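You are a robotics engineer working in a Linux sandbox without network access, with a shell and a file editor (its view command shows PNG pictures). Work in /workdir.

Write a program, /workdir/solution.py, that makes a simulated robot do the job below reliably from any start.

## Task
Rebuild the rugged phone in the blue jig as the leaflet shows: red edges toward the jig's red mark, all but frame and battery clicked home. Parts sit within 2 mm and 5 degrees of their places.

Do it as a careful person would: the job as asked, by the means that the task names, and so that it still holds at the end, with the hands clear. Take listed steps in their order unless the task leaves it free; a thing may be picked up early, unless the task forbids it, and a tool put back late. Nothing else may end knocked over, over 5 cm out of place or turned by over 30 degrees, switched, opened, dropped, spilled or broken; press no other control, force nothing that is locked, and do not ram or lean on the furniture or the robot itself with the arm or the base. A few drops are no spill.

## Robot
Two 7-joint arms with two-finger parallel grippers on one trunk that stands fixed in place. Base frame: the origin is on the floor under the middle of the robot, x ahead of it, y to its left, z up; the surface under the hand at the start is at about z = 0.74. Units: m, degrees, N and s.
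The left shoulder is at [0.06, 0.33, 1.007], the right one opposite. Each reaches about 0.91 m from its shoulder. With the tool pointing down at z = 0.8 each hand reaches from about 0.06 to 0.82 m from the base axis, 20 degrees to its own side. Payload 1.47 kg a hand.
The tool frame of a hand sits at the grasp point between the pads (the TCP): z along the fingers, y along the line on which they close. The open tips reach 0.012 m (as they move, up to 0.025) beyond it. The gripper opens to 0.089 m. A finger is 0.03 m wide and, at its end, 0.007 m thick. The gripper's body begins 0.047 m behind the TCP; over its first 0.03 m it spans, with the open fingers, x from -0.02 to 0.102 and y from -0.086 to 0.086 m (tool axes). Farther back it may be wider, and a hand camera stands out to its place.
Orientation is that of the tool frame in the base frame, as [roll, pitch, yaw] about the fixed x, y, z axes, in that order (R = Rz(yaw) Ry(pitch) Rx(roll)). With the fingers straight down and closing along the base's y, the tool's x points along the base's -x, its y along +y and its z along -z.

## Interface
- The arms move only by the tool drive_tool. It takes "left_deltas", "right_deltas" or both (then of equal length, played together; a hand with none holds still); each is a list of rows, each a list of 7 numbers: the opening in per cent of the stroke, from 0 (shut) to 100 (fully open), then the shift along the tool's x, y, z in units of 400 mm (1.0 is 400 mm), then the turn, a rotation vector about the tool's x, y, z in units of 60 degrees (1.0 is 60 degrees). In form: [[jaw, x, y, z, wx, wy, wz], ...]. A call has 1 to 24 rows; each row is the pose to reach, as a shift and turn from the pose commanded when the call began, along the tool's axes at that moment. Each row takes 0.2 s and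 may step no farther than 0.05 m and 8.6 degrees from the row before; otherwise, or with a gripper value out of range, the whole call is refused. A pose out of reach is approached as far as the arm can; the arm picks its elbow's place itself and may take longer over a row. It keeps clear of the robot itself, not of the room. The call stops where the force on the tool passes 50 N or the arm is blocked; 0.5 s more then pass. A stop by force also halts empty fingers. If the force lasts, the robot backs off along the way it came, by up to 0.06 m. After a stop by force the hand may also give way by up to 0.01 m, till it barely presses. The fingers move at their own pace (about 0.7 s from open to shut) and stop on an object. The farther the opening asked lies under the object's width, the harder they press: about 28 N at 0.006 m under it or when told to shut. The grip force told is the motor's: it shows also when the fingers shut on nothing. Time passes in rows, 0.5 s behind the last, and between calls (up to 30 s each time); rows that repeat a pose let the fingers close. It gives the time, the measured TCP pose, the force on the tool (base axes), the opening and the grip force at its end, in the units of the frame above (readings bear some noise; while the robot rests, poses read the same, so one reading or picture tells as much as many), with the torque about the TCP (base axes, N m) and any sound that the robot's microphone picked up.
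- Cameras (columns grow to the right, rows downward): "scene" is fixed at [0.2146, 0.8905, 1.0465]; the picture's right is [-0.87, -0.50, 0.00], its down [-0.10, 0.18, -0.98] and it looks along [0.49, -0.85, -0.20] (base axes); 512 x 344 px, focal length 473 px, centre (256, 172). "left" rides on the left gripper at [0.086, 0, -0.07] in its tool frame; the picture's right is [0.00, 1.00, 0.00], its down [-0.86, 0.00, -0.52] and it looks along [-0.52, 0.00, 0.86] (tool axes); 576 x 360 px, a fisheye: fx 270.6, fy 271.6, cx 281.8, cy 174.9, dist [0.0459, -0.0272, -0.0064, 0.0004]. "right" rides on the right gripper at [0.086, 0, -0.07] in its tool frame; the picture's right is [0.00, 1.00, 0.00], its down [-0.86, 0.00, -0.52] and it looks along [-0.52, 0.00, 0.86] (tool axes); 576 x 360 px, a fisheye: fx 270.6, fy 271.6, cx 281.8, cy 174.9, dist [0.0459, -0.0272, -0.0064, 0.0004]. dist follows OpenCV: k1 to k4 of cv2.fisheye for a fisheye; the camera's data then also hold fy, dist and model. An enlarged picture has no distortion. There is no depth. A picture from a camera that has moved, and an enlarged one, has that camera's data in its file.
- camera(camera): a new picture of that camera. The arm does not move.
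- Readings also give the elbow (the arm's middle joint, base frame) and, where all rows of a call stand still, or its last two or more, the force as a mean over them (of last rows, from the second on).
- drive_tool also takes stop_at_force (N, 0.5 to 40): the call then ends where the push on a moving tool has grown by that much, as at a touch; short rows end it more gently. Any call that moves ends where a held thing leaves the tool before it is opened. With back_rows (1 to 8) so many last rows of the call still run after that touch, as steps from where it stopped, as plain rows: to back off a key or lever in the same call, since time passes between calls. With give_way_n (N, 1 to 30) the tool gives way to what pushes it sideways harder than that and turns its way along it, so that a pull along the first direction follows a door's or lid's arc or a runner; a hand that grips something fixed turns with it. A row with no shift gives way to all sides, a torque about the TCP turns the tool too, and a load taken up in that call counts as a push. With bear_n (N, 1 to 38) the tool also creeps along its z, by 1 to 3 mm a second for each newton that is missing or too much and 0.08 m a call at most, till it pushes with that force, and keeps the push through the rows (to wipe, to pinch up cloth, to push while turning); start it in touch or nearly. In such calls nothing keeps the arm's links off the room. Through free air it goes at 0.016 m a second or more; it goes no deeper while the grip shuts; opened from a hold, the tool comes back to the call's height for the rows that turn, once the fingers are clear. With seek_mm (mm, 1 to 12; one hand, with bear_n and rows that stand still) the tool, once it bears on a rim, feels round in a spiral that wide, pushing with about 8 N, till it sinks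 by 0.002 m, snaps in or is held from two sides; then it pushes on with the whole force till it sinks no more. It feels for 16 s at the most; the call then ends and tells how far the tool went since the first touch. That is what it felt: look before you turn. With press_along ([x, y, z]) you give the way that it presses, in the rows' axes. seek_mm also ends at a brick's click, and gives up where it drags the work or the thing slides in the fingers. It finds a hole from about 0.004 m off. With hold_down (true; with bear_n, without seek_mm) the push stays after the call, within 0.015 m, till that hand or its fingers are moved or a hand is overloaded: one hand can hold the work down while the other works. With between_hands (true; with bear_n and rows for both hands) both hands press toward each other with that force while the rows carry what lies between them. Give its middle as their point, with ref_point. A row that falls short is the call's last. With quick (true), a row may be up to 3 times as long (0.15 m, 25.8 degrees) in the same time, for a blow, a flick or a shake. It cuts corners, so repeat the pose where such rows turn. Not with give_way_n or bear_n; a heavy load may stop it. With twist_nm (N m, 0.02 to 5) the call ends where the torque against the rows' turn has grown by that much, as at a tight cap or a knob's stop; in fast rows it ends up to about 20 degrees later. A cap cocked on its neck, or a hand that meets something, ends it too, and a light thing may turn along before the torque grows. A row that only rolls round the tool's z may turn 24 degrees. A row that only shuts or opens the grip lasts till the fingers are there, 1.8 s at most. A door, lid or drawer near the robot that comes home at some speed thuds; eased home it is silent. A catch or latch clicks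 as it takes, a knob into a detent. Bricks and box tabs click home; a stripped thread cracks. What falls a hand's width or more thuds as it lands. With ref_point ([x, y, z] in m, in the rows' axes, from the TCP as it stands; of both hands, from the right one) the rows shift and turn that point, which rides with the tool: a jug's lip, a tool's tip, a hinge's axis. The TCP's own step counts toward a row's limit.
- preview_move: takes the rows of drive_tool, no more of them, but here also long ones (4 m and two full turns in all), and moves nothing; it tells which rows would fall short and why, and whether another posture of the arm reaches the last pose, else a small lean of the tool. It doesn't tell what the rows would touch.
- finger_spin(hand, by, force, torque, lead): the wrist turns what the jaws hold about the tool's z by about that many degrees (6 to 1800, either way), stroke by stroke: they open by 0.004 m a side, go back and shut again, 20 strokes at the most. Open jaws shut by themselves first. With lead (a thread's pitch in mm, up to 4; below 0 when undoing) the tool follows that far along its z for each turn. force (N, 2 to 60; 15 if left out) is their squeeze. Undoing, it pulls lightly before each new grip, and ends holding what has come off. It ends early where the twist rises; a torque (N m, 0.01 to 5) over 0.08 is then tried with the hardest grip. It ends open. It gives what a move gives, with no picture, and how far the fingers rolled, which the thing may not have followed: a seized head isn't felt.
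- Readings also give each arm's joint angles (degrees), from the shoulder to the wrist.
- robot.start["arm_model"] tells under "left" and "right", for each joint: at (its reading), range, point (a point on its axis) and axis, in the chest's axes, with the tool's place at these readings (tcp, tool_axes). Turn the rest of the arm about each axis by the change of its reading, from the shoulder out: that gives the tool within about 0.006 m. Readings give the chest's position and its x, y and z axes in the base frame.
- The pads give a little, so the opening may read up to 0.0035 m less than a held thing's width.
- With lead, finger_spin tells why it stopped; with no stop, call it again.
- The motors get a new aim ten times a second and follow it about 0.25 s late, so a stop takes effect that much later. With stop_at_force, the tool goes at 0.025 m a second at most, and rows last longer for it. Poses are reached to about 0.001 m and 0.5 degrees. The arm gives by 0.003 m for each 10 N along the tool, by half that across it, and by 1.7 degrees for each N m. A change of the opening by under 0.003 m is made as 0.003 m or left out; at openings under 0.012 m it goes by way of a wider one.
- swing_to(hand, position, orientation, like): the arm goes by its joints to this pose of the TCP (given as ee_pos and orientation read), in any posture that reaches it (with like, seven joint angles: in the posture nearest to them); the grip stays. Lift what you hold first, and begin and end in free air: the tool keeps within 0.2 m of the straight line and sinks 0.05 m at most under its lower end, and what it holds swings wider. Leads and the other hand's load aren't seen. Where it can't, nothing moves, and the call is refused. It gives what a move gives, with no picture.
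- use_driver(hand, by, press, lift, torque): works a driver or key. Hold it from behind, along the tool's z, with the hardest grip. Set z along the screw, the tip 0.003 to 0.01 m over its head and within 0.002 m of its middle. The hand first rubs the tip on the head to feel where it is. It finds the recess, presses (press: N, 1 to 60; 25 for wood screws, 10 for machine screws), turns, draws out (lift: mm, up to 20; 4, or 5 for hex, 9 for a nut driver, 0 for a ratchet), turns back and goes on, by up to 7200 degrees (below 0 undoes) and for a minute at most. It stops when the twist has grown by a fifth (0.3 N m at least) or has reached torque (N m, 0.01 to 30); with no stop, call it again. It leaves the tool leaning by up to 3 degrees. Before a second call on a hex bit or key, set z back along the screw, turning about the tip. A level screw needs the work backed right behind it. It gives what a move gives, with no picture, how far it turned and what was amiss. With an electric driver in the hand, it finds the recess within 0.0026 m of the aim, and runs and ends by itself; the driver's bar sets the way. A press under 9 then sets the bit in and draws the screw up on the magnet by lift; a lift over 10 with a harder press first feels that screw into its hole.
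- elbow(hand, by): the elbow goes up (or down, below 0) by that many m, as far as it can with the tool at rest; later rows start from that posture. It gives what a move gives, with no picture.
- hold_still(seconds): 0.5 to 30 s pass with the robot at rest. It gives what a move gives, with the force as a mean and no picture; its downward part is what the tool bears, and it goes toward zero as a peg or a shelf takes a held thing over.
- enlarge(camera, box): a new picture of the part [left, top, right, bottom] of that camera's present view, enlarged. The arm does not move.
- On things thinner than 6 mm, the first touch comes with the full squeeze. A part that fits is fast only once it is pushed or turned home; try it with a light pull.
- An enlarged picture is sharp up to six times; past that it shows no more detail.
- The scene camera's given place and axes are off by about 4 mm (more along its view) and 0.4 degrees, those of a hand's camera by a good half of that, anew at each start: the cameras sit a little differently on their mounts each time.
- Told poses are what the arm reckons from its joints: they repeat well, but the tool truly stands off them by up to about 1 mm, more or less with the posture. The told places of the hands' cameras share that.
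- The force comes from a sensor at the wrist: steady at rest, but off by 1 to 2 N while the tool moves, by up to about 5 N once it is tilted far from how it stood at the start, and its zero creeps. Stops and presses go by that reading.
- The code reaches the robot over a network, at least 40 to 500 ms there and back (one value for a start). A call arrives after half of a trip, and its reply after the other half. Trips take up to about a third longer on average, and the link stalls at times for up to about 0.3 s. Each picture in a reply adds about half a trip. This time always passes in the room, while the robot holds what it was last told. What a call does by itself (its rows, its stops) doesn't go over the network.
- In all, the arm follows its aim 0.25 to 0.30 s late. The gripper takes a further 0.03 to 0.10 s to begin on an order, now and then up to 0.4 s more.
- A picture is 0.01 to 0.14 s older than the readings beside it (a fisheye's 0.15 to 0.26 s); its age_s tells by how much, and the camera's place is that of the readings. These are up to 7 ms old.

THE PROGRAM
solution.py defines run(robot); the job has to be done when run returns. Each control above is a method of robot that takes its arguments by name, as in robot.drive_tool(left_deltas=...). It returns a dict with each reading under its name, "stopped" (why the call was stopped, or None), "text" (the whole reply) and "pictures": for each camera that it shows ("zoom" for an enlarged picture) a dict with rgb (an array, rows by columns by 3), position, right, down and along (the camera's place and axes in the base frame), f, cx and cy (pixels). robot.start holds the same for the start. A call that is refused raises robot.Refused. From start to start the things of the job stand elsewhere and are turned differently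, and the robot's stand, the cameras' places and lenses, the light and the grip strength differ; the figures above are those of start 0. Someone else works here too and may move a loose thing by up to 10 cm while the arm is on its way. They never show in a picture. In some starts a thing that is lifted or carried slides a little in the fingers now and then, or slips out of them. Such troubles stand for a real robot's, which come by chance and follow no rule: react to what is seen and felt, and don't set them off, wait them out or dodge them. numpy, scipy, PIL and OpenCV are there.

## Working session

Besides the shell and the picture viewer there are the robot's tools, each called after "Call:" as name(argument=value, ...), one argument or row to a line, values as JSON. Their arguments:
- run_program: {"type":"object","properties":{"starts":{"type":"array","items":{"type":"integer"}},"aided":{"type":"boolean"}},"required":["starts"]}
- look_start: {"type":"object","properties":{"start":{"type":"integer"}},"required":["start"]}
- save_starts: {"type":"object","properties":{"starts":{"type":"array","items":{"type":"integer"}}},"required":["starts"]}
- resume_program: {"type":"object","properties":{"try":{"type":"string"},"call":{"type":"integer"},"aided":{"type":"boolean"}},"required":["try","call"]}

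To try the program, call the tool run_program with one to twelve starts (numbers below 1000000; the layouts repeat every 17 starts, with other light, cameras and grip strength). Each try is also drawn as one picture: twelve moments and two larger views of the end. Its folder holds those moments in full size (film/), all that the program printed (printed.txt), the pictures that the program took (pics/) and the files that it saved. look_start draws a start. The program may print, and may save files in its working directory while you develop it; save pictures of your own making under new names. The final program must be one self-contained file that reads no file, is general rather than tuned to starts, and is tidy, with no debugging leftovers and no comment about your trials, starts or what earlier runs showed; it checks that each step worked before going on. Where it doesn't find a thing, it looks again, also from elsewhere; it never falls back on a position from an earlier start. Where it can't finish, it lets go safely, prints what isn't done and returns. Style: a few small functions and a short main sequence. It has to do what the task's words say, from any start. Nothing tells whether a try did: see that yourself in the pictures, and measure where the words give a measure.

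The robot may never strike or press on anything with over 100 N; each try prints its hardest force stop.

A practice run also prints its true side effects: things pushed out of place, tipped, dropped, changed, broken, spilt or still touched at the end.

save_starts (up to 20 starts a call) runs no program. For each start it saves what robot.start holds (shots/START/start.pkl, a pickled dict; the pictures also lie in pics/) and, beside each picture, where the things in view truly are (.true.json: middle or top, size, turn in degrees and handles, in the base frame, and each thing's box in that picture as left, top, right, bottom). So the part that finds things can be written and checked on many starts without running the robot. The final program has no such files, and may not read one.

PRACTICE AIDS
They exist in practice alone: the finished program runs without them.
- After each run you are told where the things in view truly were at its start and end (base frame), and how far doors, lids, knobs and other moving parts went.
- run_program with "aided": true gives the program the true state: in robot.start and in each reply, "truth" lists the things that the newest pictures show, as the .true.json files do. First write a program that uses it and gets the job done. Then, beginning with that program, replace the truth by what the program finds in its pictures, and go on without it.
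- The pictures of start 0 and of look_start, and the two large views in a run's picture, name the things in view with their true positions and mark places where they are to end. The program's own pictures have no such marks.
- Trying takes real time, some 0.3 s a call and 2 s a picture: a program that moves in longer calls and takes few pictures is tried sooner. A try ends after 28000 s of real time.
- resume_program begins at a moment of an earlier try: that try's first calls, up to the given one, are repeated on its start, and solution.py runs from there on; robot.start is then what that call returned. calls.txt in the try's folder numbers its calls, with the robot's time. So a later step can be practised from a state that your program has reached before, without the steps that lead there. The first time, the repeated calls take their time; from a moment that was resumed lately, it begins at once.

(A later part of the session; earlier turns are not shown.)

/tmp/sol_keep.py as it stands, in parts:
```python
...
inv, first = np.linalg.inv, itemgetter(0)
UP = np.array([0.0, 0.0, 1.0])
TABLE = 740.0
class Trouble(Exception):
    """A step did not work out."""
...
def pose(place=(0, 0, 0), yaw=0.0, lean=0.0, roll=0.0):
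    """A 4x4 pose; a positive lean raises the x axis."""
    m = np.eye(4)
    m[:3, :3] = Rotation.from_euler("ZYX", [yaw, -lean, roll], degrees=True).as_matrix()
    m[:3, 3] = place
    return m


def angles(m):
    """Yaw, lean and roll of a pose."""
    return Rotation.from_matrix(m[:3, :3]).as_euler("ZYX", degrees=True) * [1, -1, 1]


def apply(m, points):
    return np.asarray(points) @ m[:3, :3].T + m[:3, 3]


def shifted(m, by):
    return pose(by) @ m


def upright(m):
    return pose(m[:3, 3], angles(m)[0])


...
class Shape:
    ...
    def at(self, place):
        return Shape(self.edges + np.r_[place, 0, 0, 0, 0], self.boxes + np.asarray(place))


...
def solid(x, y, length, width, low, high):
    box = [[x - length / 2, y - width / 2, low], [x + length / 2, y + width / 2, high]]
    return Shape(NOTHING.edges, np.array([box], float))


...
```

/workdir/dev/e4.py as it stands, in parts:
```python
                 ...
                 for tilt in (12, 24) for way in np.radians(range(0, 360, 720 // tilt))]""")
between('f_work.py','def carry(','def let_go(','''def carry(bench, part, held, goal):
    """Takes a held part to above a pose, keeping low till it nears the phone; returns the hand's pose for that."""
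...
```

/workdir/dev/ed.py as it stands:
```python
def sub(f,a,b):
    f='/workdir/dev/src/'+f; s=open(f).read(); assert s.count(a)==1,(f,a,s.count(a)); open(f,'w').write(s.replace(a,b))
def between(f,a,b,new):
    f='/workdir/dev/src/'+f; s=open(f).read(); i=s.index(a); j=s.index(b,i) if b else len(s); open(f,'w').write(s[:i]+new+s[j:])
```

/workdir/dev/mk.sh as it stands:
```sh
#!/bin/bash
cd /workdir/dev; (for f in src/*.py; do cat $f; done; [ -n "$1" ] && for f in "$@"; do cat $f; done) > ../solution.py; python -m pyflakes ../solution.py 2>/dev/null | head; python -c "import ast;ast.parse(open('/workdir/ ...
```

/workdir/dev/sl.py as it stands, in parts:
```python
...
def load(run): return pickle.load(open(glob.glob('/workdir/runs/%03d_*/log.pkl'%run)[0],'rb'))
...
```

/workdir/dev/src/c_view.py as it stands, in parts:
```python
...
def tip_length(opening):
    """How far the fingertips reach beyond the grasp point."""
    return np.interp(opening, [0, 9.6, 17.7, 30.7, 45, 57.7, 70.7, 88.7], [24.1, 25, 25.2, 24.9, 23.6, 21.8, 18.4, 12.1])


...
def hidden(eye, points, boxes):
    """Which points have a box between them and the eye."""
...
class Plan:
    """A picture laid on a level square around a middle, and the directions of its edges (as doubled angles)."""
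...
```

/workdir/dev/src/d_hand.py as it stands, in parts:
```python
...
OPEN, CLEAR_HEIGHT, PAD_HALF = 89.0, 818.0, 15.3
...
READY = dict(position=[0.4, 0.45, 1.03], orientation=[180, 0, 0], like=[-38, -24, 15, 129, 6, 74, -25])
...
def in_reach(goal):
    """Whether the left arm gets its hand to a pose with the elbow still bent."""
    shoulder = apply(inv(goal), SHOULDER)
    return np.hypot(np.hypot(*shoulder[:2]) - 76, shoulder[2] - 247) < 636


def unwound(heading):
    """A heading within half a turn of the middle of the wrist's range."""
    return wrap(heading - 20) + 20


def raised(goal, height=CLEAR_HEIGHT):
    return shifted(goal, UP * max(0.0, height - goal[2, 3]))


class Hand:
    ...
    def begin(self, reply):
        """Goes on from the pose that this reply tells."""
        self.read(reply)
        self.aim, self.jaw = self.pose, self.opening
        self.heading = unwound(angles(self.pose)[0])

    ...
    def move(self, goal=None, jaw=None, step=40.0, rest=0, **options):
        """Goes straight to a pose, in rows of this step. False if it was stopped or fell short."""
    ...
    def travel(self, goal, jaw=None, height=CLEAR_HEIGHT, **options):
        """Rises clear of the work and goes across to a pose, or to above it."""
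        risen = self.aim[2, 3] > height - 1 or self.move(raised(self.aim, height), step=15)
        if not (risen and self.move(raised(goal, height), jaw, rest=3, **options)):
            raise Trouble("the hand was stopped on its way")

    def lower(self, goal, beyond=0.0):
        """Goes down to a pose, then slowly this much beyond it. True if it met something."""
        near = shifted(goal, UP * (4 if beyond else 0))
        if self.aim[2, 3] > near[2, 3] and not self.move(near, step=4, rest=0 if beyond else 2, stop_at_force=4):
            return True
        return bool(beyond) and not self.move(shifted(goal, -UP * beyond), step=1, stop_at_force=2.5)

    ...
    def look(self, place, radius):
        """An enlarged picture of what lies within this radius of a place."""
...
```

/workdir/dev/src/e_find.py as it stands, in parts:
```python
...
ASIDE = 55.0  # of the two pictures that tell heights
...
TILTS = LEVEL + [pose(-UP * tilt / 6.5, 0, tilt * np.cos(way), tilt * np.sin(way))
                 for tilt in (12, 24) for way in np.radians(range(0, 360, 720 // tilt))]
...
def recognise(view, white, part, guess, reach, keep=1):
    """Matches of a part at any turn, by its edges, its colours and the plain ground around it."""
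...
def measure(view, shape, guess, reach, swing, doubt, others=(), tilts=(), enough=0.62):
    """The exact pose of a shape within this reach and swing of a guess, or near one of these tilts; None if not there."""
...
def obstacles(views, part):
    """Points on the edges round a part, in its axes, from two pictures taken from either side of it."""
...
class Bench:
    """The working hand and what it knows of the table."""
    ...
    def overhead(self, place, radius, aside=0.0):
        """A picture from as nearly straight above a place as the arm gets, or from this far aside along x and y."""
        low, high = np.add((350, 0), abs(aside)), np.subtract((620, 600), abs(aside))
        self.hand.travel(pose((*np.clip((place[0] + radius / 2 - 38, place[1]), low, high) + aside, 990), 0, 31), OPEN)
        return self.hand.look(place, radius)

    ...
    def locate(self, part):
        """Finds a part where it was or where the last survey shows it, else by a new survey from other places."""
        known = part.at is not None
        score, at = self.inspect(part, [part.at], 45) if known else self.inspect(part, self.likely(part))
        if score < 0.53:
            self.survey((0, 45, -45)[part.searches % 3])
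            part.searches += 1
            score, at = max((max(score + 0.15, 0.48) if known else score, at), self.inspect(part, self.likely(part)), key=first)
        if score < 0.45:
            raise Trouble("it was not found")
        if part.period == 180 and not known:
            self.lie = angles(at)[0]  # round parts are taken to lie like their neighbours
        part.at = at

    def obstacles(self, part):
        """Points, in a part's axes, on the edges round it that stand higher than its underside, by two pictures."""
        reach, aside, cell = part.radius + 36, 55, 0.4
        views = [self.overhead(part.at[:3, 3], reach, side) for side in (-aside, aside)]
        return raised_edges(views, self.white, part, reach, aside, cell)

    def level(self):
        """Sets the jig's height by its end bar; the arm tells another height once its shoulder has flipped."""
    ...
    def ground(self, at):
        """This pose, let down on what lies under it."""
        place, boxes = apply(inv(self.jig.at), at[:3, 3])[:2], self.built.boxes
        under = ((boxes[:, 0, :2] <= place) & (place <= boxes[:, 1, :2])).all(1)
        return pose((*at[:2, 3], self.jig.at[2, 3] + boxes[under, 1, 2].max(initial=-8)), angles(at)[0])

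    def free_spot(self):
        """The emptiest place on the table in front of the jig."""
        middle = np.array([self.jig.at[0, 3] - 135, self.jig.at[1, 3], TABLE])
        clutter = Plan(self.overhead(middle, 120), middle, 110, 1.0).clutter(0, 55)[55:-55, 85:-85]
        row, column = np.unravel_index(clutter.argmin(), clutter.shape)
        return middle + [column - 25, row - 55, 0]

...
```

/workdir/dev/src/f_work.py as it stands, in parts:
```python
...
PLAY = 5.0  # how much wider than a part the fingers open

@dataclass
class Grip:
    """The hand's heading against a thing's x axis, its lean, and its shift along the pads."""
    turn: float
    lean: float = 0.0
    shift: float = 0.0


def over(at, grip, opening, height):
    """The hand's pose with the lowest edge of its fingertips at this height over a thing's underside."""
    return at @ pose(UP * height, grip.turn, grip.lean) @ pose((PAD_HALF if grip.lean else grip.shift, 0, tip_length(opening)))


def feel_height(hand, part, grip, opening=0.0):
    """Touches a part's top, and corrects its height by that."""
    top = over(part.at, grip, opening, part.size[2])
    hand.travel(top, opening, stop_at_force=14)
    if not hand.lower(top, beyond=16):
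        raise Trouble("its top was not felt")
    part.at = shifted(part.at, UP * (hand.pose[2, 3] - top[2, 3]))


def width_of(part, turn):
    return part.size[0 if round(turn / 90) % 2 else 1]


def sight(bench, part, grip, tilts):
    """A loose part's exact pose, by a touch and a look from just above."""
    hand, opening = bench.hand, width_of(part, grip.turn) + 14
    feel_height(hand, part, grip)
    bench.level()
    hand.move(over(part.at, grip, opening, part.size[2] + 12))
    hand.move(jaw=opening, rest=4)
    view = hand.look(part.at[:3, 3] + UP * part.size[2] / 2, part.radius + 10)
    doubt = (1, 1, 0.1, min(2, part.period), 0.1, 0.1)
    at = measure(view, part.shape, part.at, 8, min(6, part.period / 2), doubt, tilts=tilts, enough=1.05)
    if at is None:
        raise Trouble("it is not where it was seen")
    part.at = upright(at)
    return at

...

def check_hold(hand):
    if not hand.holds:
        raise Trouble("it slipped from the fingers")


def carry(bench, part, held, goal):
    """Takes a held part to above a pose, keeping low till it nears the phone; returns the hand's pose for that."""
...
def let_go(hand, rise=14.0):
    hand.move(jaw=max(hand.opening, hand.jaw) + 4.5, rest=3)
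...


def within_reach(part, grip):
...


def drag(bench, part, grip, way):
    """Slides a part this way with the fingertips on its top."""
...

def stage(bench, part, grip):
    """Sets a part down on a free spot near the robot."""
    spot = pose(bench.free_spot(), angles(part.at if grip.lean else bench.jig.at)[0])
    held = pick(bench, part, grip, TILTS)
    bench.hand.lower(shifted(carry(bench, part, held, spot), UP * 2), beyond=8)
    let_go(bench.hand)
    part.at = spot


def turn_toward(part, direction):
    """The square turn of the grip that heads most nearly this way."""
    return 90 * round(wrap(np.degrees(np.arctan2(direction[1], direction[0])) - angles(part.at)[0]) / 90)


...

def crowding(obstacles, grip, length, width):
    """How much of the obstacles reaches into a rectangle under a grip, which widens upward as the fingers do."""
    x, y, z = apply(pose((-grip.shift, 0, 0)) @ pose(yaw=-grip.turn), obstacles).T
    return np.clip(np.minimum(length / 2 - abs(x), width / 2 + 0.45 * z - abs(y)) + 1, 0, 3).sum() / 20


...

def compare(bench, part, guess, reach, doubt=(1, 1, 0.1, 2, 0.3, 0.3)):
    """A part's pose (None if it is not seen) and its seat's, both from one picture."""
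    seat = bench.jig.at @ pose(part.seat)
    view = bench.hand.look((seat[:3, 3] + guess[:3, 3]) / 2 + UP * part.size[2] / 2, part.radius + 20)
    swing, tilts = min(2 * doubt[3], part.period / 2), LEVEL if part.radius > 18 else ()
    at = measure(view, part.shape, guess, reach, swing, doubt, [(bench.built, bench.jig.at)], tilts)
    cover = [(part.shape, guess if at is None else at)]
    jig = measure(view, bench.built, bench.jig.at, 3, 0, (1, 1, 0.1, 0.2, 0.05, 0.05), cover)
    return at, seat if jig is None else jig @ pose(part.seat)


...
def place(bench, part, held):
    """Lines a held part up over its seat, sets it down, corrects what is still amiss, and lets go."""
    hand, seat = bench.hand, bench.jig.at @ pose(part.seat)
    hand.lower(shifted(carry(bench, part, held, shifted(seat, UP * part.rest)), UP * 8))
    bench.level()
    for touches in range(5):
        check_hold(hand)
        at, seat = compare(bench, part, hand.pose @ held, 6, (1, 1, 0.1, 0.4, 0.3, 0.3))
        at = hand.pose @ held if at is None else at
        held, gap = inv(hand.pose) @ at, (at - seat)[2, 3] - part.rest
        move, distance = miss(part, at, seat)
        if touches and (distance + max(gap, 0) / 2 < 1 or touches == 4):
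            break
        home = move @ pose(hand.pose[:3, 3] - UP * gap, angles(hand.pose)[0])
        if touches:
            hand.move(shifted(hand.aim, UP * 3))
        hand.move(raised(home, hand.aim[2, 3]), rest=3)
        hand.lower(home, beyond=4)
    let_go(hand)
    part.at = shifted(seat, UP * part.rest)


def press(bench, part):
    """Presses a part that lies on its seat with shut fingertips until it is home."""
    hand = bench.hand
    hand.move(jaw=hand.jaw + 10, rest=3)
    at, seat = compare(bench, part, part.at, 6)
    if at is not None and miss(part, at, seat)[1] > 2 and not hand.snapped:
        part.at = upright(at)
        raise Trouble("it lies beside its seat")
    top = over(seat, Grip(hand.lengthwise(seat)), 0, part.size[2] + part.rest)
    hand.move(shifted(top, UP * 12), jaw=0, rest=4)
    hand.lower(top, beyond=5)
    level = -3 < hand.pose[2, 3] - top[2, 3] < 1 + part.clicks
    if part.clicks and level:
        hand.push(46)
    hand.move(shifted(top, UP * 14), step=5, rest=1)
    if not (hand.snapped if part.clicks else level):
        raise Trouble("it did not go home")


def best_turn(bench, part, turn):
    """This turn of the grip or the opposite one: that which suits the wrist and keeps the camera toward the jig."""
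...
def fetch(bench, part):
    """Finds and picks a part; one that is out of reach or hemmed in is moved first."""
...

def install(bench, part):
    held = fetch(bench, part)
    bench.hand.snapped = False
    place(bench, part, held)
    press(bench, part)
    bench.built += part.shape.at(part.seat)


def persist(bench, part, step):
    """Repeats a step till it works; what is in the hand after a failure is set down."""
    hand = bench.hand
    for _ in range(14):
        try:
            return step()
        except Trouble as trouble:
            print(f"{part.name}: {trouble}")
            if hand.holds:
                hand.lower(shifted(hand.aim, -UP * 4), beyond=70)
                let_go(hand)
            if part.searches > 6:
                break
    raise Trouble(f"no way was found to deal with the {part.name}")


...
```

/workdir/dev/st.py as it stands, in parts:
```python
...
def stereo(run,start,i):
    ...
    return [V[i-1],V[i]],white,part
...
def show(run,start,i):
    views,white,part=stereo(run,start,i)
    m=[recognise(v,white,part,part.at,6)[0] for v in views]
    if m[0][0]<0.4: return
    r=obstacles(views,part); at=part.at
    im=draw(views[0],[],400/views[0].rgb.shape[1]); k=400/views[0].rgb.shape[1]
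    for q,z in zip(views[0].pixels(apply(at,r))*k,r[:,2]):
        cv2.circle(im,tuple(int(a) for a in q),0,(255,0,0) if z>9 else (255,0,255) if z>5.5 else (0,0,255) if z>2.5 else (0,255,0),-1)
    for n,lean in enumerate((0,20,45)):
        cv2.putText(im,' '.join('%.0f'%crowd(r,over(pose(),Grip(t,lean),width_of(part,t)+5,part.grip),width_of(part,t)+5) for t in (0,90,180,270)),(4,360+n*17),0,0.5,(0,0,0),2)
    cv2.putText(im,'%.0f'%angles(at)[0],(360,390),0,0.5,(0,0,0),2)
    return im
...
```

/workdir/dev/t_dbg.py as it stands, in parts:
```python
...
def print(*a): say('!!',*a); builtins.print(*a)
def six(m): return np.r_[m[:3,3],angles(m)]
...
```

```bash
cd /workdir/dev; cat > /tmp/e.py <<'E'
import sys; sys.path.insert(0,'/workdir/dev')
from ed import *
between('e_find.py','def obstacles(views, part):','class Bench:','''def obstacles(views, white, part):
    """Points on the edges round a part, in its axes, from two pictures taken from either side of it."""
    cell, steps, eye = 0.4, np.arange(-12, 15), views[0].camera[:3, 3]
    seen = [recognise(view, white, part, part.at, 6)[0][1] for view in views]
    plans = [Plan(view, at[:3, 3] + UP * part.size[2], int((part.radius + 27) / cell), cell) for view, at in zip(views, seen)]
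    one, other = (plan.image - cv2.GaussianBlur(plan.image, (0, 0), 3) for plan in plans)
    unlike = np.array([cv2.blur(abs(one - np.roll(other, step, (0, 1))).sum(2), (5, 5)) for step in steps])
    sure = (np.linalg.norm(plans[0].edges, axis=2) > 0.5) & (unlike.min(0) < 0.6 * np.median(unlike, axis=0))
    points, rise = plans[0].points[sure], steps[unlike.argmin(0)[sure], None] * cell / (2 * ASIDE)
    to_part = inv(pose(seen[0][:3, 3], angles(part.at)[0]))
    points = apply(to_part, points + (eye - points) * rise)
    own = solid(0, 0, part.size[0] + 4, part.size[1] + 4, -9, part.size[2] + 3)
    return points[~hidden(apply(to_part, eye), points, own.boxes)]


''')
between('e_find.py','    def obstacles(self, part):','    def level(self):','')
E
python /tmp/e.py; sed -i 's/r=obstacles(views,part); at=part.at/r=obstacles(views,white,part); at=pose(m[0][1][:3,3],angles(part.at)[0])/' st.py; python st.py 44 34 6 13
```

```text
(no output)
```

View /tmp/a.png

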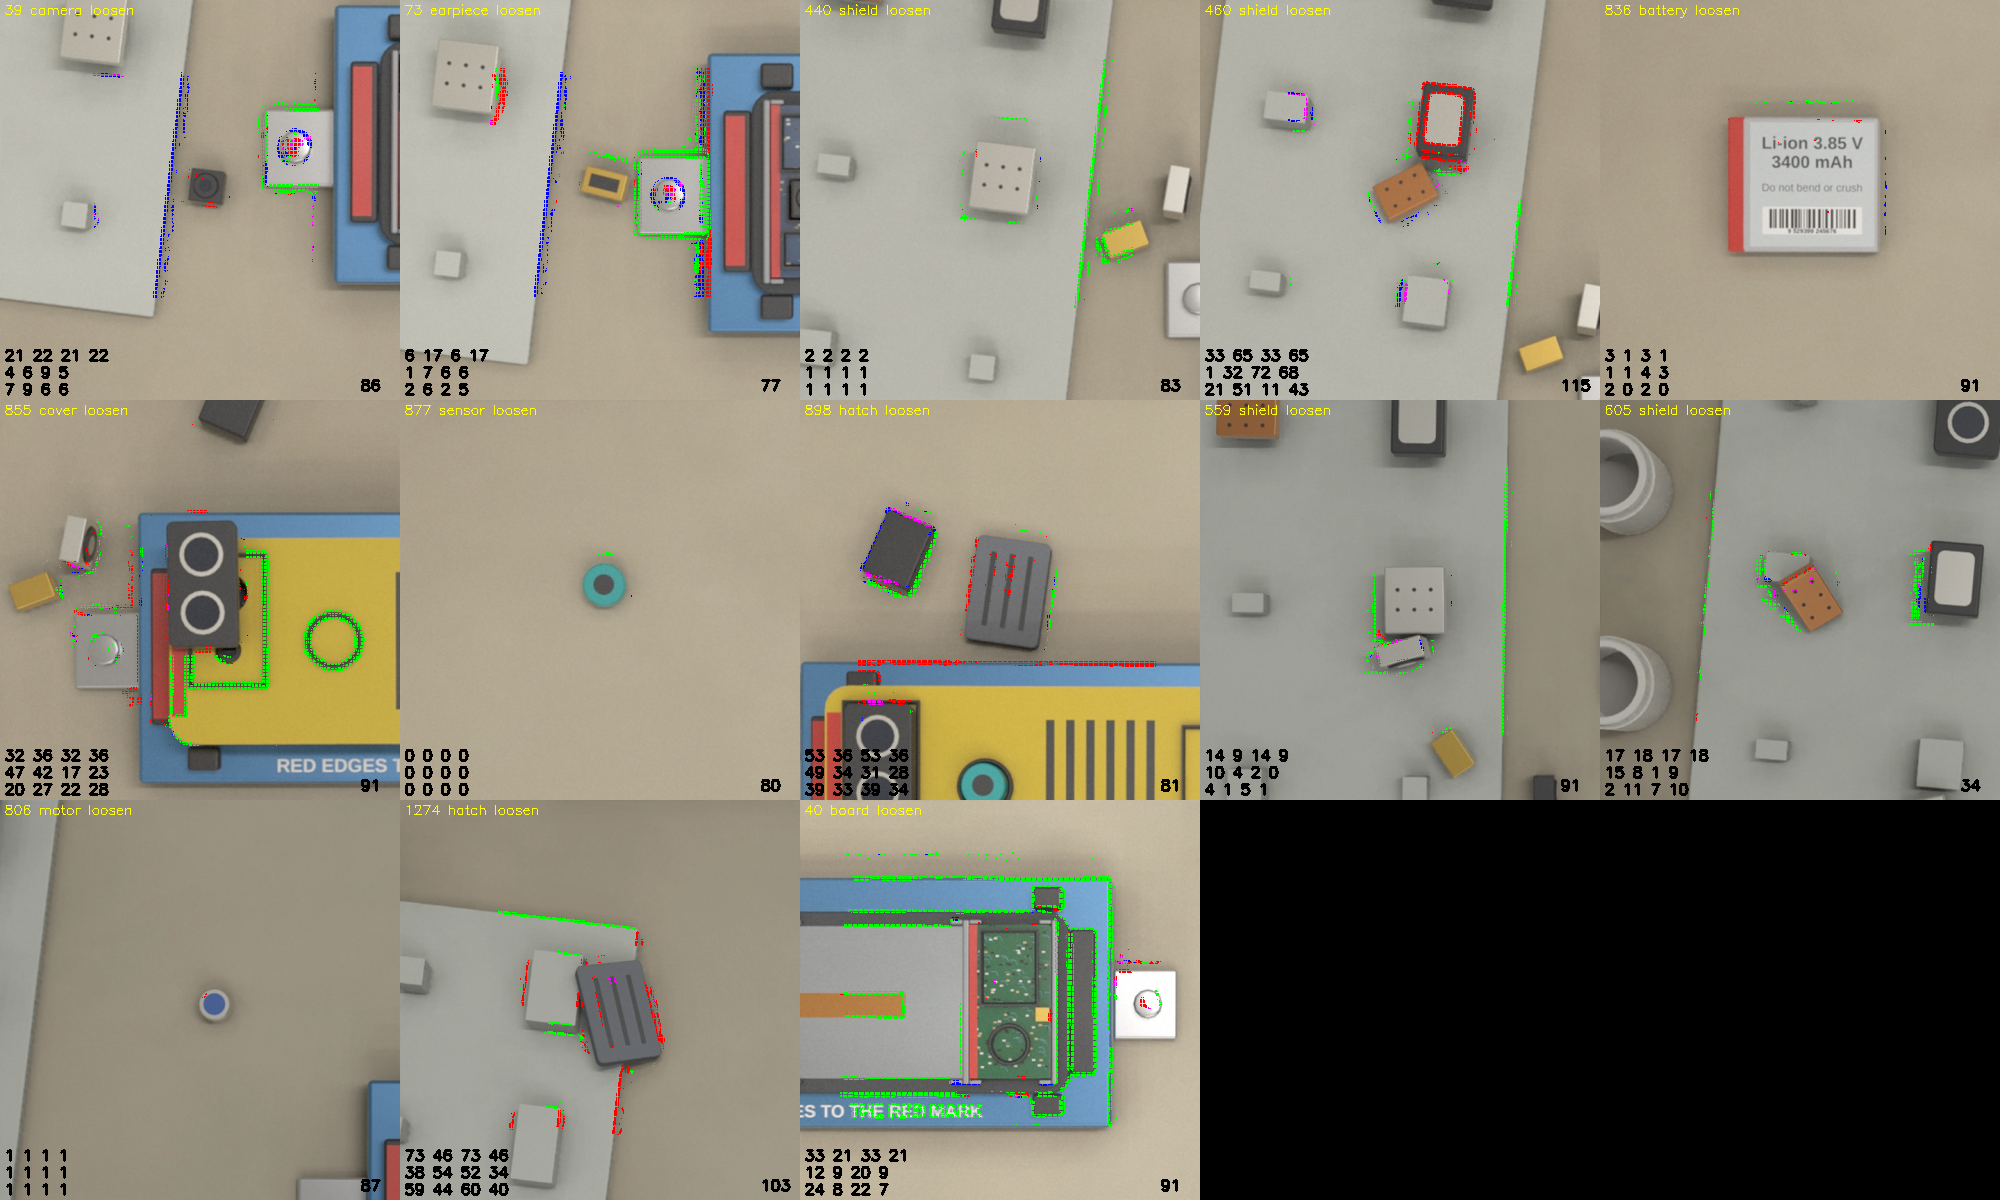

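```bash
cd /workdir/dev; cat > /tmp/q.py <<'E'
import sys; sys.path.insert(0,'/workdir/dev')
from st import *
for s,i in ((34,898),(6,1274),(34,855),(6,605),(34,460),(34,39)):
    views,white,part=stereo(44,s,i)
    print(s,i,six(part.at)[:4])
    for reach in (6,3.5):
        m=[recognise(v,white,part,part.at,reach)[0] for v in views]
        print('  ',reach,[(round(float(a),2),(six(b)-six(part.at))[:4].round(1).tolist()) for a,b in m], [v.camera[:3,3].round().tolist() for v in views])
E
python /tmp/q.py
```

```text
Traceback (most recent call last):
  File "/tmp/q.py", line 4, in <module>
    views,white,part=stereo(44,s,i)
                     ~~~~~~^^^^^^^^
  File "/workdir/dev/st.py", line 4, in stereo
    V=loaddbg(run,start); name,at,white=V.L[i]['stereo'][:3]; part=[p for p in parts() if p.name==name][0]; part.at=at
                                        ~~~~~~^^^^^^^^^^
KeyError: 'stereo'
```

```bash
cd /workdir/dev; sed -i 's/stereo(44,s,i)/stereo(44,s,i+1)/' /tmp/q.py; python /tmp/q.py
```

```text
34 898 [640.88 233.07 744.4   80.98]
   6 [(0.76, [-0.9, -0.5, 0.0, 1.7]), (0.73, [0.0, 0.5, 0.0, 1.7])] [[545.0, 176.0, 1096.0], [654.0, 286.0, 1097.0]]
   3.5 [(0.77, [-0.9, -0.5, 0.0, 1.7]), (0.73, [0.0, 0.5, 0.0, 1.7])] [[545.0, 176.0, 1096.0], [654.0, 286.0, 1097.0]]
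6 1274 [694.72 393.37 743.9  102.7 ]
   6 [(0.67, [0.5, 0.0, 0.0, 1.7]), (0.5, [-1.4, 5.1, 0.0, -0.9])] [[546.0, 337.0, 1099.0], [656.0, 447.0, 1098.0]]
   3.5 [(0.67, [0.5, 0.0, 0.0, 1.7]), (0.48, [-0.5, 0.0, 0.0, -0.9])] [[546.0, 337.0, 1099.0], [656.0, 447.0, 1098.0]]
34 855 [590.77 273.16 771.45  91.17]
   6 [(0.63, [0.5, 0.5, 0.0, -0.9]), (0.56, [-0.5, -0.5, 0.0, -0.9])] [[545.0, 217.0, 1097.0], [656.0, 327.0, 1097.0]]
   3.5 [(0.63, [0.5, 0.5, 0.0, -0.9]), (0.56, [-0.5, -0.5, 0.0, -0.9])] [[545.0, 217.0, 1097.0], [656.0, 327.0, 1097.0]]
6 605 [594.02 438.88 743.9   33.86]
   6 [(0.53, [0.3, -0.3, 0.0, -2.6]), (0.32, [-1.0, -2.0, 0.0, -2.6])] [[545.0, 383.0, 1098.0], [656.0, 493.0, 1099.0]]
   3.5 [(0.53, [0.3, -0.3, 0.0, -2.6]), (0.32, [-1.0, -2.0, 0.0, -2.6])] [[545.0, 383.0, 1098.0], [656.0, 493.0, 1099.0]]
34 460 [645.18 376.1  744.4  115.26]
   6 [(0.61, [-0.3, 0.0, 0.0, 0.9]), (0.59, [-0.3, 0.0, 0.0, 0.9])] [[545.0, 320.0, 1097.0], [655.0, 430.0, 1097.0]]
   3.5 [(0.61, [-0.3, 0.0, 0.0, 0.9]), (0.59, [-0.3, 0.0, 0.0, 0.9])] [[545.0, 320.0, 1097.0], [655.0, 430.0, 1097.0]]
34 39 [562.77 336.71 744.4   85.83]
   6 [(0.59, [-0.7, -0.3, 0.0, -2.2]), (0.59, [0.3, 1.0, 0.0, -2.2])] [[526.0, 279.0, 1096.0], [635.0, 390.0, 1097.0]]
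   3.5 [(0.59, [-0.7, -0.3, 0.0, -2.2]), (0.59, [0.3, 1.0, 0.0, -2.2])] [[526.0, 279.0, 1096.0], [635.0, 390.0, 1097.0]]
```

```bash
cd /workdir/dev; cat > /tmp/e.py <<'E'
import sys; sys.path.insert(0,'/workdir/dev')
from ed import *
between('e_find.py','def obstacles(views, white, part):','class Bench:','''def obstacles(views, white, part):
    """Points on the edges round a part, in its axes, from two pictures taken from either side of it."""
    cell, steps = 0.4, np.arange(-12, 15)
    seen = [recognise(view, white, part, part.at, 3.5)[0][1] for view in views]
    plans = [Plan(view, at[:3, 3] + UP * part.size[2], int((part.radius + 27) / cell), cell) for view, at in zip(views, seen)]
    one, other = (plan.image - cv2.GaussianBlur(plan.image, (0, 0), 3) for plan in plans)
    unlike = np.array([cv2.blur(abs(one - np.roll(other, step, (0, 1))).sum(2), (5, 5)) for step in steps])
    sure = (np.linalg.norm(plans[0].edges, axis=2) > 0.5) & (unlike.min(0) < 0.6 * np.median(unlike, axis=0))
    to_part = inv(pose(seen[0][:3, 3], angles(part.at)[0]))
    eye, points = apply(to_part, views[0].camera[:3, 3]), apply(to_part, plans[0].points[sure])
    own = hidden(eye, 2 * points - eye, solid(0, 0, part.size[0] + 4, part.size[1] + 4, -2, part.size[2]).boxes)
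    return (points + (eye - points) * steps[unlike.argmin(0)[sure], None] * cell / (2 * ASIDE))[~own]


''')
E
python /tmp/e.py; sed -i 's/part.at,6)\[0\] for v in views/part.at,3.5)[0] for v in views/' st.py; python st.py 44 34 6 13
```

```text
(no output)
```

View /tmp/a.png

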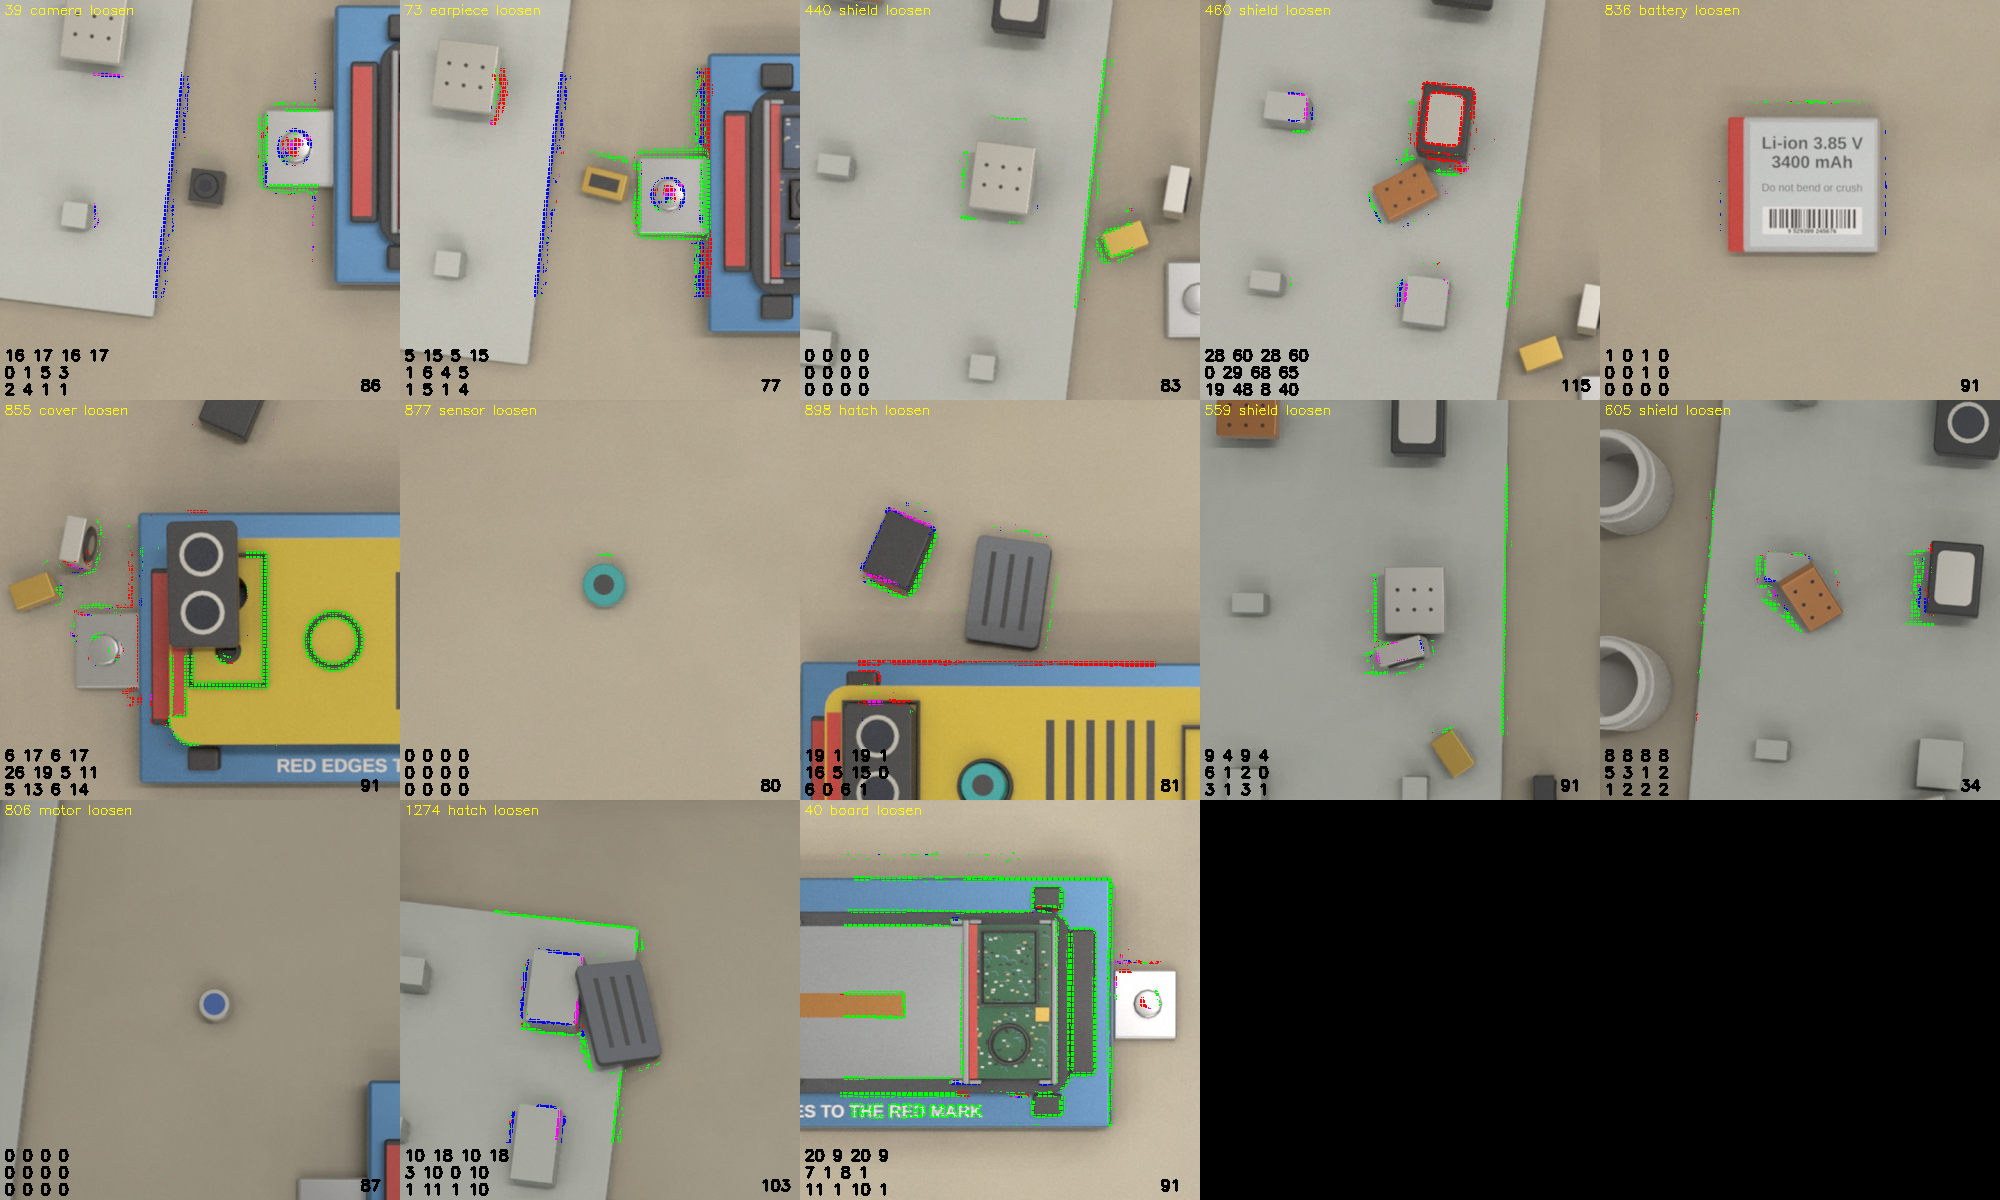

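```bash
cd /workdir/dev; cat > /tmp/e.py <<'E'
import sys; sys.path.insert(0,'/workdir/dev')
from ed import *
sub('e_find.py','''        part.at = at

    def level''','''        part.at = at if part is self.jig else raised(at, self.ground(at)[2, 3])

    def level''')
sub('e_find.py','''self.jig.at[0, 3] - 135''','''self.jig.at[0, 3] - 130''')
sub('e_find.py','''[55:-55, 85:-85]''','''[55:-55, 90:-90]''')
sub('e_find.py','''column - 25''','''column - 20''')
between('f_work.py','@dataclass\nclass Grip','def check_hold','''@dataclass
class Grip:
    """The hand's heading against a thing's x axis, and its lean."""
    turn: float
    lean: float = 0.0


def over(at, grip, opening, height):
    """The hand's pose with the lowest edge of its fingertips at this height over a thing's underside."""
    return at @ pose(UP * height, grip.turn, grip.lean) @ pose((PAD_HALF if grip.lean else 0, 0, tip_length(opening)))


def feel_height(hand, part, grip, opening=0.0):
    """Touches a part's top, and corrects its height by that."""
    top = over(part.at, grip, opening, part.size[2])
    hand.travel(top, opening, stop_at_force=14)
    if not hand.lower(top, beyond=part.at[2, 3] + part.size[2] + 4 - TABLE):
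        raise Trouble("its top was not felt")
    part.at = shifted(part.at, UP * (hand.pose[2, 3] - top[2, 3]))


def width_of(part, turn):
    return part.size[0 if round(turn / 90) % 2 else 1]


def sight(bench, part, grip, roughly):
    """A loose part's pose, by a touch and a look from just above; unless roughly, it has to lie level."""
    hand, opening = bench.hand, width_of(part, grip.turn) + 14
    feel_height(hand, part, grip)
    bench.level()
    hand.move(over(part.at, grip, opening, part.size[2] + 12))
    hand.move(jaw=opening, rest=4)
    view = hand.look(part.at[:3, 3] + UP * part.size[2] / 2, part.radius + 10)
    doubt, tilts = (1, 1, 0.1, min(2, part.period), 0.1, 0.1), TILTS if roughly and part.radius > 25 else ()
    at = measure(view, part.shape, part.at, 8, min(6, part.period / 2), doubt, (), tilts, 0.75 if roughly else 1.05)
    if at is None or hand.snapped:
        raise Trouble("it does not lie loose where it was seen")
    part.at = upright(at)
    return at


def pick(bench, part, grip, roughly=False):
    """Grips and lifts a part; returns its pose in the hand."""
    hand, width = bench.hand, width_of(part, grip.turn)
    at = sight(bench, part, grip, roughly)
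    deep = over(at, grip, width, part.grip - 2 * roughly)
    shallow = over(at, grip, width, part.grip + 2.4 + 5 * np.linalg.norm(at[:2, 2]))
    hand.move(over(at, grip, width, part.size[2] + 12), width + PLAY, rest=3)
    if hand.lower(deep) and hand.pose[2, 3] > shallow[2, 3]:
        raise Trouble("the fingers met something")
    hand.move(raised(hand.aim, hand.pose[2, 3] - 0.5), width - 7, rest=4)
    held = inv(hand.pose) @ at
    if abs(hand.opening - width) > 1.8 or not hand.move(shifted(hand.aim, UP * 12), step=4, stop_at_force=15):
        raise Trouble("it was not gripped")
    part.tried = []
    return pose(held[:3, 3] * [1, 0, 1], 0, -grip.lean) @ pose(yaw=-grip.turn)


''')
between('f_work.py','def stage(','def turn_toward','''def stage(bench, part, grip):
    """Sets a part down on a free spot near the robot, with the hand heading across."""
    spot = pose(bench.free_spot(), np.copysign(90, unwound(angles(part.at)[0] + grip.turn)) - grip.turn)
    held = pick(bench, part, grip, roughly=True)
    bench.hand.lower(shifted(carry(bench, part, held, spot), UP * 2), beyond=8)
    let_go(bench.hand)
    part.at = spot


''')
between('f_work.py','def crowding(','def compare(','''def crowding(points, part, grip):
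    """How much of these obstacles reaches into the fingers' place in a grip."""
    opening = width_of(part, grip.turn) + PLAY
    x, y, z = apply(inv(over(pose(), grip, opening, part.grip) @ pose(-UP * tip_length(opening))), points).T
    depth = np.min([PAD_HALF - abs(x), opening / 2 + 7 + 0.45 * z - abs(y), z - 1.5], axis=0)
    return np.clip(depth + 0.5, 0, 3).sum() / 20


def shove(bench, part, grip):
    """Slides a part a little away from the jig."""
    away = (part.at - bench.jig.at)[:3, 3] * [1, 1, 0]
    drag(bench, part, grip, away * 22 / np.linalg.norm(away))


def loosen(bench, part):
    """Moves a part to where it can be gripped as usual, in the way that has the most room; False if there is no need."""
    views = [bench.overhead(part.at[:3, 3], part.radius + 36, aside) for aside in (-ASIDE, ASIDE)]
    points, usual = obstacles(views, bench.white, part), Grip(best_turn(bench, part, part.turn))
    ways = [(crowding(points, part, usual), None, usual), (3 + crowding(points, part, usual), stage, usual)]
    if part.long:
        ways.append((15, shove, usual))
    else:
        grips = [Grip(turn, lean) for turn in (0, 90, 180, 270) for lean in (20, 45)]
        grips = [grip for grip in grips + [Grip(best_turn(bench, part, part.turn + 90))] if within_reach(part, grip)]
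        ways += [(3 + grip.lean / 15 + crowding(points, part, grip), stage, grip) for grip in grips]
    _, way, grip = min(ways, key=lambda way: way[0] + 12 * part.tried.count(way[1:]))
    part.tried.append((way, grip))
    if way:
        way(bench, part, grip)
    return bool(way)


''')
sub('f_work.py','''        if touches and (distance + max(gap, 0) / 2 < 1 or touches == 4):''','''        if hand.snapped or touches == 4 or touches and distance + max(gap, 0) / 2 < 1:''')
sub('f_work.py','''> 2 and not hand.snapped:''','''> 2:''')
between('f_work.py','def install(','def persist','''def install(bench, part):
    hand = bench.hand
    if not hand.snapped:
        place(bench, part, fetch(bench, part))
    if not hand.snapped:
        press(bench, part)
    bench.built += part.shape.at(part.seat)
    hand.snapped = False


''')
E
python /tmp/e.py; grep -n "turn_toward\|shift\b\|\.shift" src/*.py
cat > t_lean.py <<'E'


def run(robot):
    b=Bench(robot); h=b.hand
    h.move(raised(h.aim, 950), step=15); h.begin(robot.swing_to(hand=h.side, **READY))
    for xy in ((375,160),(375,360),(520,420),(520,130),(620,330),(700,420),(700,150)):
        for lean in (20,45):
            out=[]
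            for head in (0,90,180,-90):
                if xy[0]<400 and head in (0,180): continue
                g=over(pose((*xy,800)),Grip(head,lean),20,0); t=h.reply['clock']
                try:
                    h.travel(pose((np.clip(xy[0],350,620),xy[1],990),0,31)); t=h.reply['clock']
                    h.travel(g,20); r='ok'
                except Trouble: r='FAIL '+str(h.reply['stopped'])[:30]
                out.append('%d:%s/%d %.0fs e%.0f'%(head,r,in_reach(g),h.reply['clock']-t,np.linalg.norm((h.pose-g)[:3,3])))
                h.move(raised(h.aim,900))
            print(xy,lean,' | '.join(out))
E
./mk.sh t_lean.py
```

```text
src/f_work.py:116:def turn_toward(part, direction):
src/f_work.py:129:        grips = [Grip(turn_toward(part, part.at[:3, 3] - SHOULDER), lean) for lean in (20, 26, 32, 38, 44)]
```

Call:
run_program(
  starts=[3],
  aided=true,
)

```text
start 3: the program ran to its end; ended at 253 s after 130 calls; force stops 0; side effects: none; picture: runs/045_start3/film.png
truly, at the start (base frame, m): screen frame middle [0.628, 0.201, 0.744], turned -92.0 degrees; thick battery middle [0.692, 0.048, 0.755], turned -83.0 degrees; logic board middle [0.518, 0.028, 0.753], turned -83.0 degrees; charging board middle [0.603, 0.038, 0.753], turned -83.0 degrees; main camera middle [0.484, 0.419, 0.754], turned -96.0 degrees; wide camera middle [0.479, 0.367, 0.754], turned -96.0 degrees; earpiece middle [0.54, 0.413, 0.754], turned -96.0 degrees; large shield middle [0.535, 0.362, 0.753], turned -96.0 degrees; small shield middle [0.596, 0.407, 0.753], turned -96.0 degrees; loudspeaker middle [0.59, 0.356, 0.754], turned -96.0 degrees; vibration motor middle [0.652, 0.401, 0.754], turned -96.0 degrees; back shell middle [0.721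, 0.193, 0.747], turned -81.0 degrees; lens cover middle [0.646, 0.35, 0.753], turned -96.0 degrees; finger sensor middle [0.707, 0.396, 0.753], turned -96.0 degrees; card hatch middle [0.702, 0.344, 0.753], turned -96.0 degrees; microscope head middle [0.564, -0.085, 0.8], turned -90.0 degrees
truly, at the end (base frame, m): screen frame middle [0.628, 0.201, 0.744], turned -92.0 degrees; thick battery middle [0.692, 0.048, 0.755], turned -83.0 degrees; logic board middle [0.518, 0.028, 0.753], turned -83.0 degrees; charging board middle [0.603, 0.038, 0.753], turned -83.0 degrees; main camera middle [0.484, 0.419, 0.754], turned -96.0 degrees; wide camera middle [0.479, 0.367, 0.754], turned -96.0 degrees; earpiece middle [0.54, 0.413, 0.754], turned -96.0 degrees; large shield middle [0.535, 0.362, 0.753], turned -96.0 degrees; small shield middle [0.596, 0.407, 0.753], turned -96.0 degrees; loudspeaker middle [0.59, 0.356, 0.754], turned -96.0 degrees; back shell middle [0.721, 0.193, 0.747], turned -81.0 degrees; lens cover middle [0.646, 0.35, 0.753], turned -96.0 degrees; finger sensor middle [0.707, 0.396, 0.753], turned -96.0 degrees; card hatch middle [0.702, 0.344, 0.753], turned -96.0 degrees; long parts board middle [0.593, 0.382, 0.745], turned -96.0 degrees; screw pot middle [0.63, 0.497, 0.752], turned -90.0 degrees
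(375, 160) 20 90:ok/1 4s e1 | -90:ok/1 4s e0
(375, 160) 45 90:ok/1 4s e0 | -90:ok/1 4s e1
(375, 360) 20 90:ok/1 4s e1 | -90:ok/1 4s e1
(375, 360) 45 90:ok/1 5s e1 | -90:ok/1 4s e1
(520, 420) 20 0:ok/1 2s e1 | 90:ok/1 4s e1 | 180:ok/1 7s e0 | -90:ok/1 4s e0
(520, 420) 45 0:ok/1 3s e0 | 90:FAIL None/1 3s e60 | 180:FAIL None/1 3s e108 | -90:ok/1 4s e1
(520, 130) 20 0:FAIL None/1 3s e156 | 90:FAIL None/1 2s e121 | 180:FAIL None/1 2s e142 | -90:ok/1 4s e1
(520, 130) 45 0:ok/1 2s e1 | 90:FAIL None/1 2s e124 | 180:FAIL None/1 1s e143 | -90:ok/1 4s e1
(620, 330) 20 0:ok/1 2s e0 | 90:FAIL None/1 2s e94 | 180:FAIL None/1 2s e127 | -90:ok/1 4s e1
(620, 330) 45 0:FAIL None/1 2s e82 | 90:FAIL None/1 1s e83 | 180:FAIL None/0 1s e85 | -90:FAIL None/1 1s e88
(700, 420) 20 0:FAIL None/1 1s e150 | 90:FAIL None/1 1s e148 | 180:FAIL None/0 1s e142 | -90:FAIL None/1 1s e140
(700, 420) 45 0:FAIL None/1 1s e140 | 90:FAIL None/1 1s e139 | 180:FAIL None/0 1s e146 | -90:FAIL None/1 1s e145
(700, 150) 20 0:FAIL None/1 1s e231 | 90:FAIL None/1 1s e222 | 180:FAIL None/0 1s e224 | -90:FAIL None/1 1s e228
(700, 150) 45 0:FAIL None/1 1s e219 | 90:FAIL None/0 1s e225 | 180:FAIL None/0 1s e219 | -90:FAIL None/1 1s e209
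```

```bash
cd /workdir/dev; python - <<'E'
import pickle
s=pickle.load(open('/workdir/shots/0/start.pkl','rb'))
for k,v in s['arm_model']['left'].items(): print(k,v)
E
cat > t_lean.py <<'E'


def run(robot):
    b=Bench(robot); h=b.hand
    h.move(raised(h.aim, 950), step=15); h.begin(robot.swing_to(hand=h.side, **READY))
    J=lambda: np.round(h.reply['left_joint angles']).astype(int).tolist()
    for xy in ((520,420),(520,130),(620,330),(700,420)):
        for lean in (20,45):
            for head in (0,90,180,-90):
                g=over(pose((*xy,800)),Grip(head,lean),20,0); r='ok'
                try:
                    w='over'; h.travel(pose((np.clip(xy[0],350,620),xy[1],990),0,31)); j=J()
                    w='go'; h.travel(g,20); k=J()
                    w='back'; h.travel(pose((np.clip(xy[0],350,620),xy[1],990),0,31))
                    print(xy,lean,head,'ok',j,k)
                except Trouble:
                    print(xy,lean,head,'FAIL',w,int(in_reach(g)),j,J(),[l[:110] for l in h.reply['text'].splitlines() if 'reach' in l])
                    h.move(raised(h.aim,900)); h.begin(robot.swing_to(hand=h.side, **READY))
E
./mk.sh t_lean.py
```

```text
at [-59.69, -38.86, 41.88, 128.67, 24.97, 83.01, 151.95]
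range [[-175.0, 175.0], [-116.0, 118.0], [-175.0, 175.0], [-3.0, 181.0], [-175.0, 175.0], [-95.0, 178.0], [-175.0, 175.0]]
point [[0.06, 0.33, 0.0], [0.06, 0.33, 0.0], [-0.0328, 0.1713, 0.2281], [0.0128, 0.1799, 0.2527], [0.3359, 0.3147, 0.2807], [0.3359, 0.3147, 0.2807], [0.403, 0.3504, 0.1837]]
axis [[0.0, 0.0, -1.0], [-0.8633, 0.5046, 0.0], [0.3166, 0.5417, -0.7786], [-0.3805, 0.8245, 0.4189], [-0.8762, -0.4662, 0.1218], [-0.4698, 0.8828, -0.0001], [0.0, 0.0002, 1.0]]
slides [False, False, False, False, False, False, False]
tcp [0.403, 0.3504, 0.0339]
tool_axes [[-1.0, 0.0006, 0.0], [0.0006, 1.0, -0.0002], [0.0, -0.0002, -1.0]]
```

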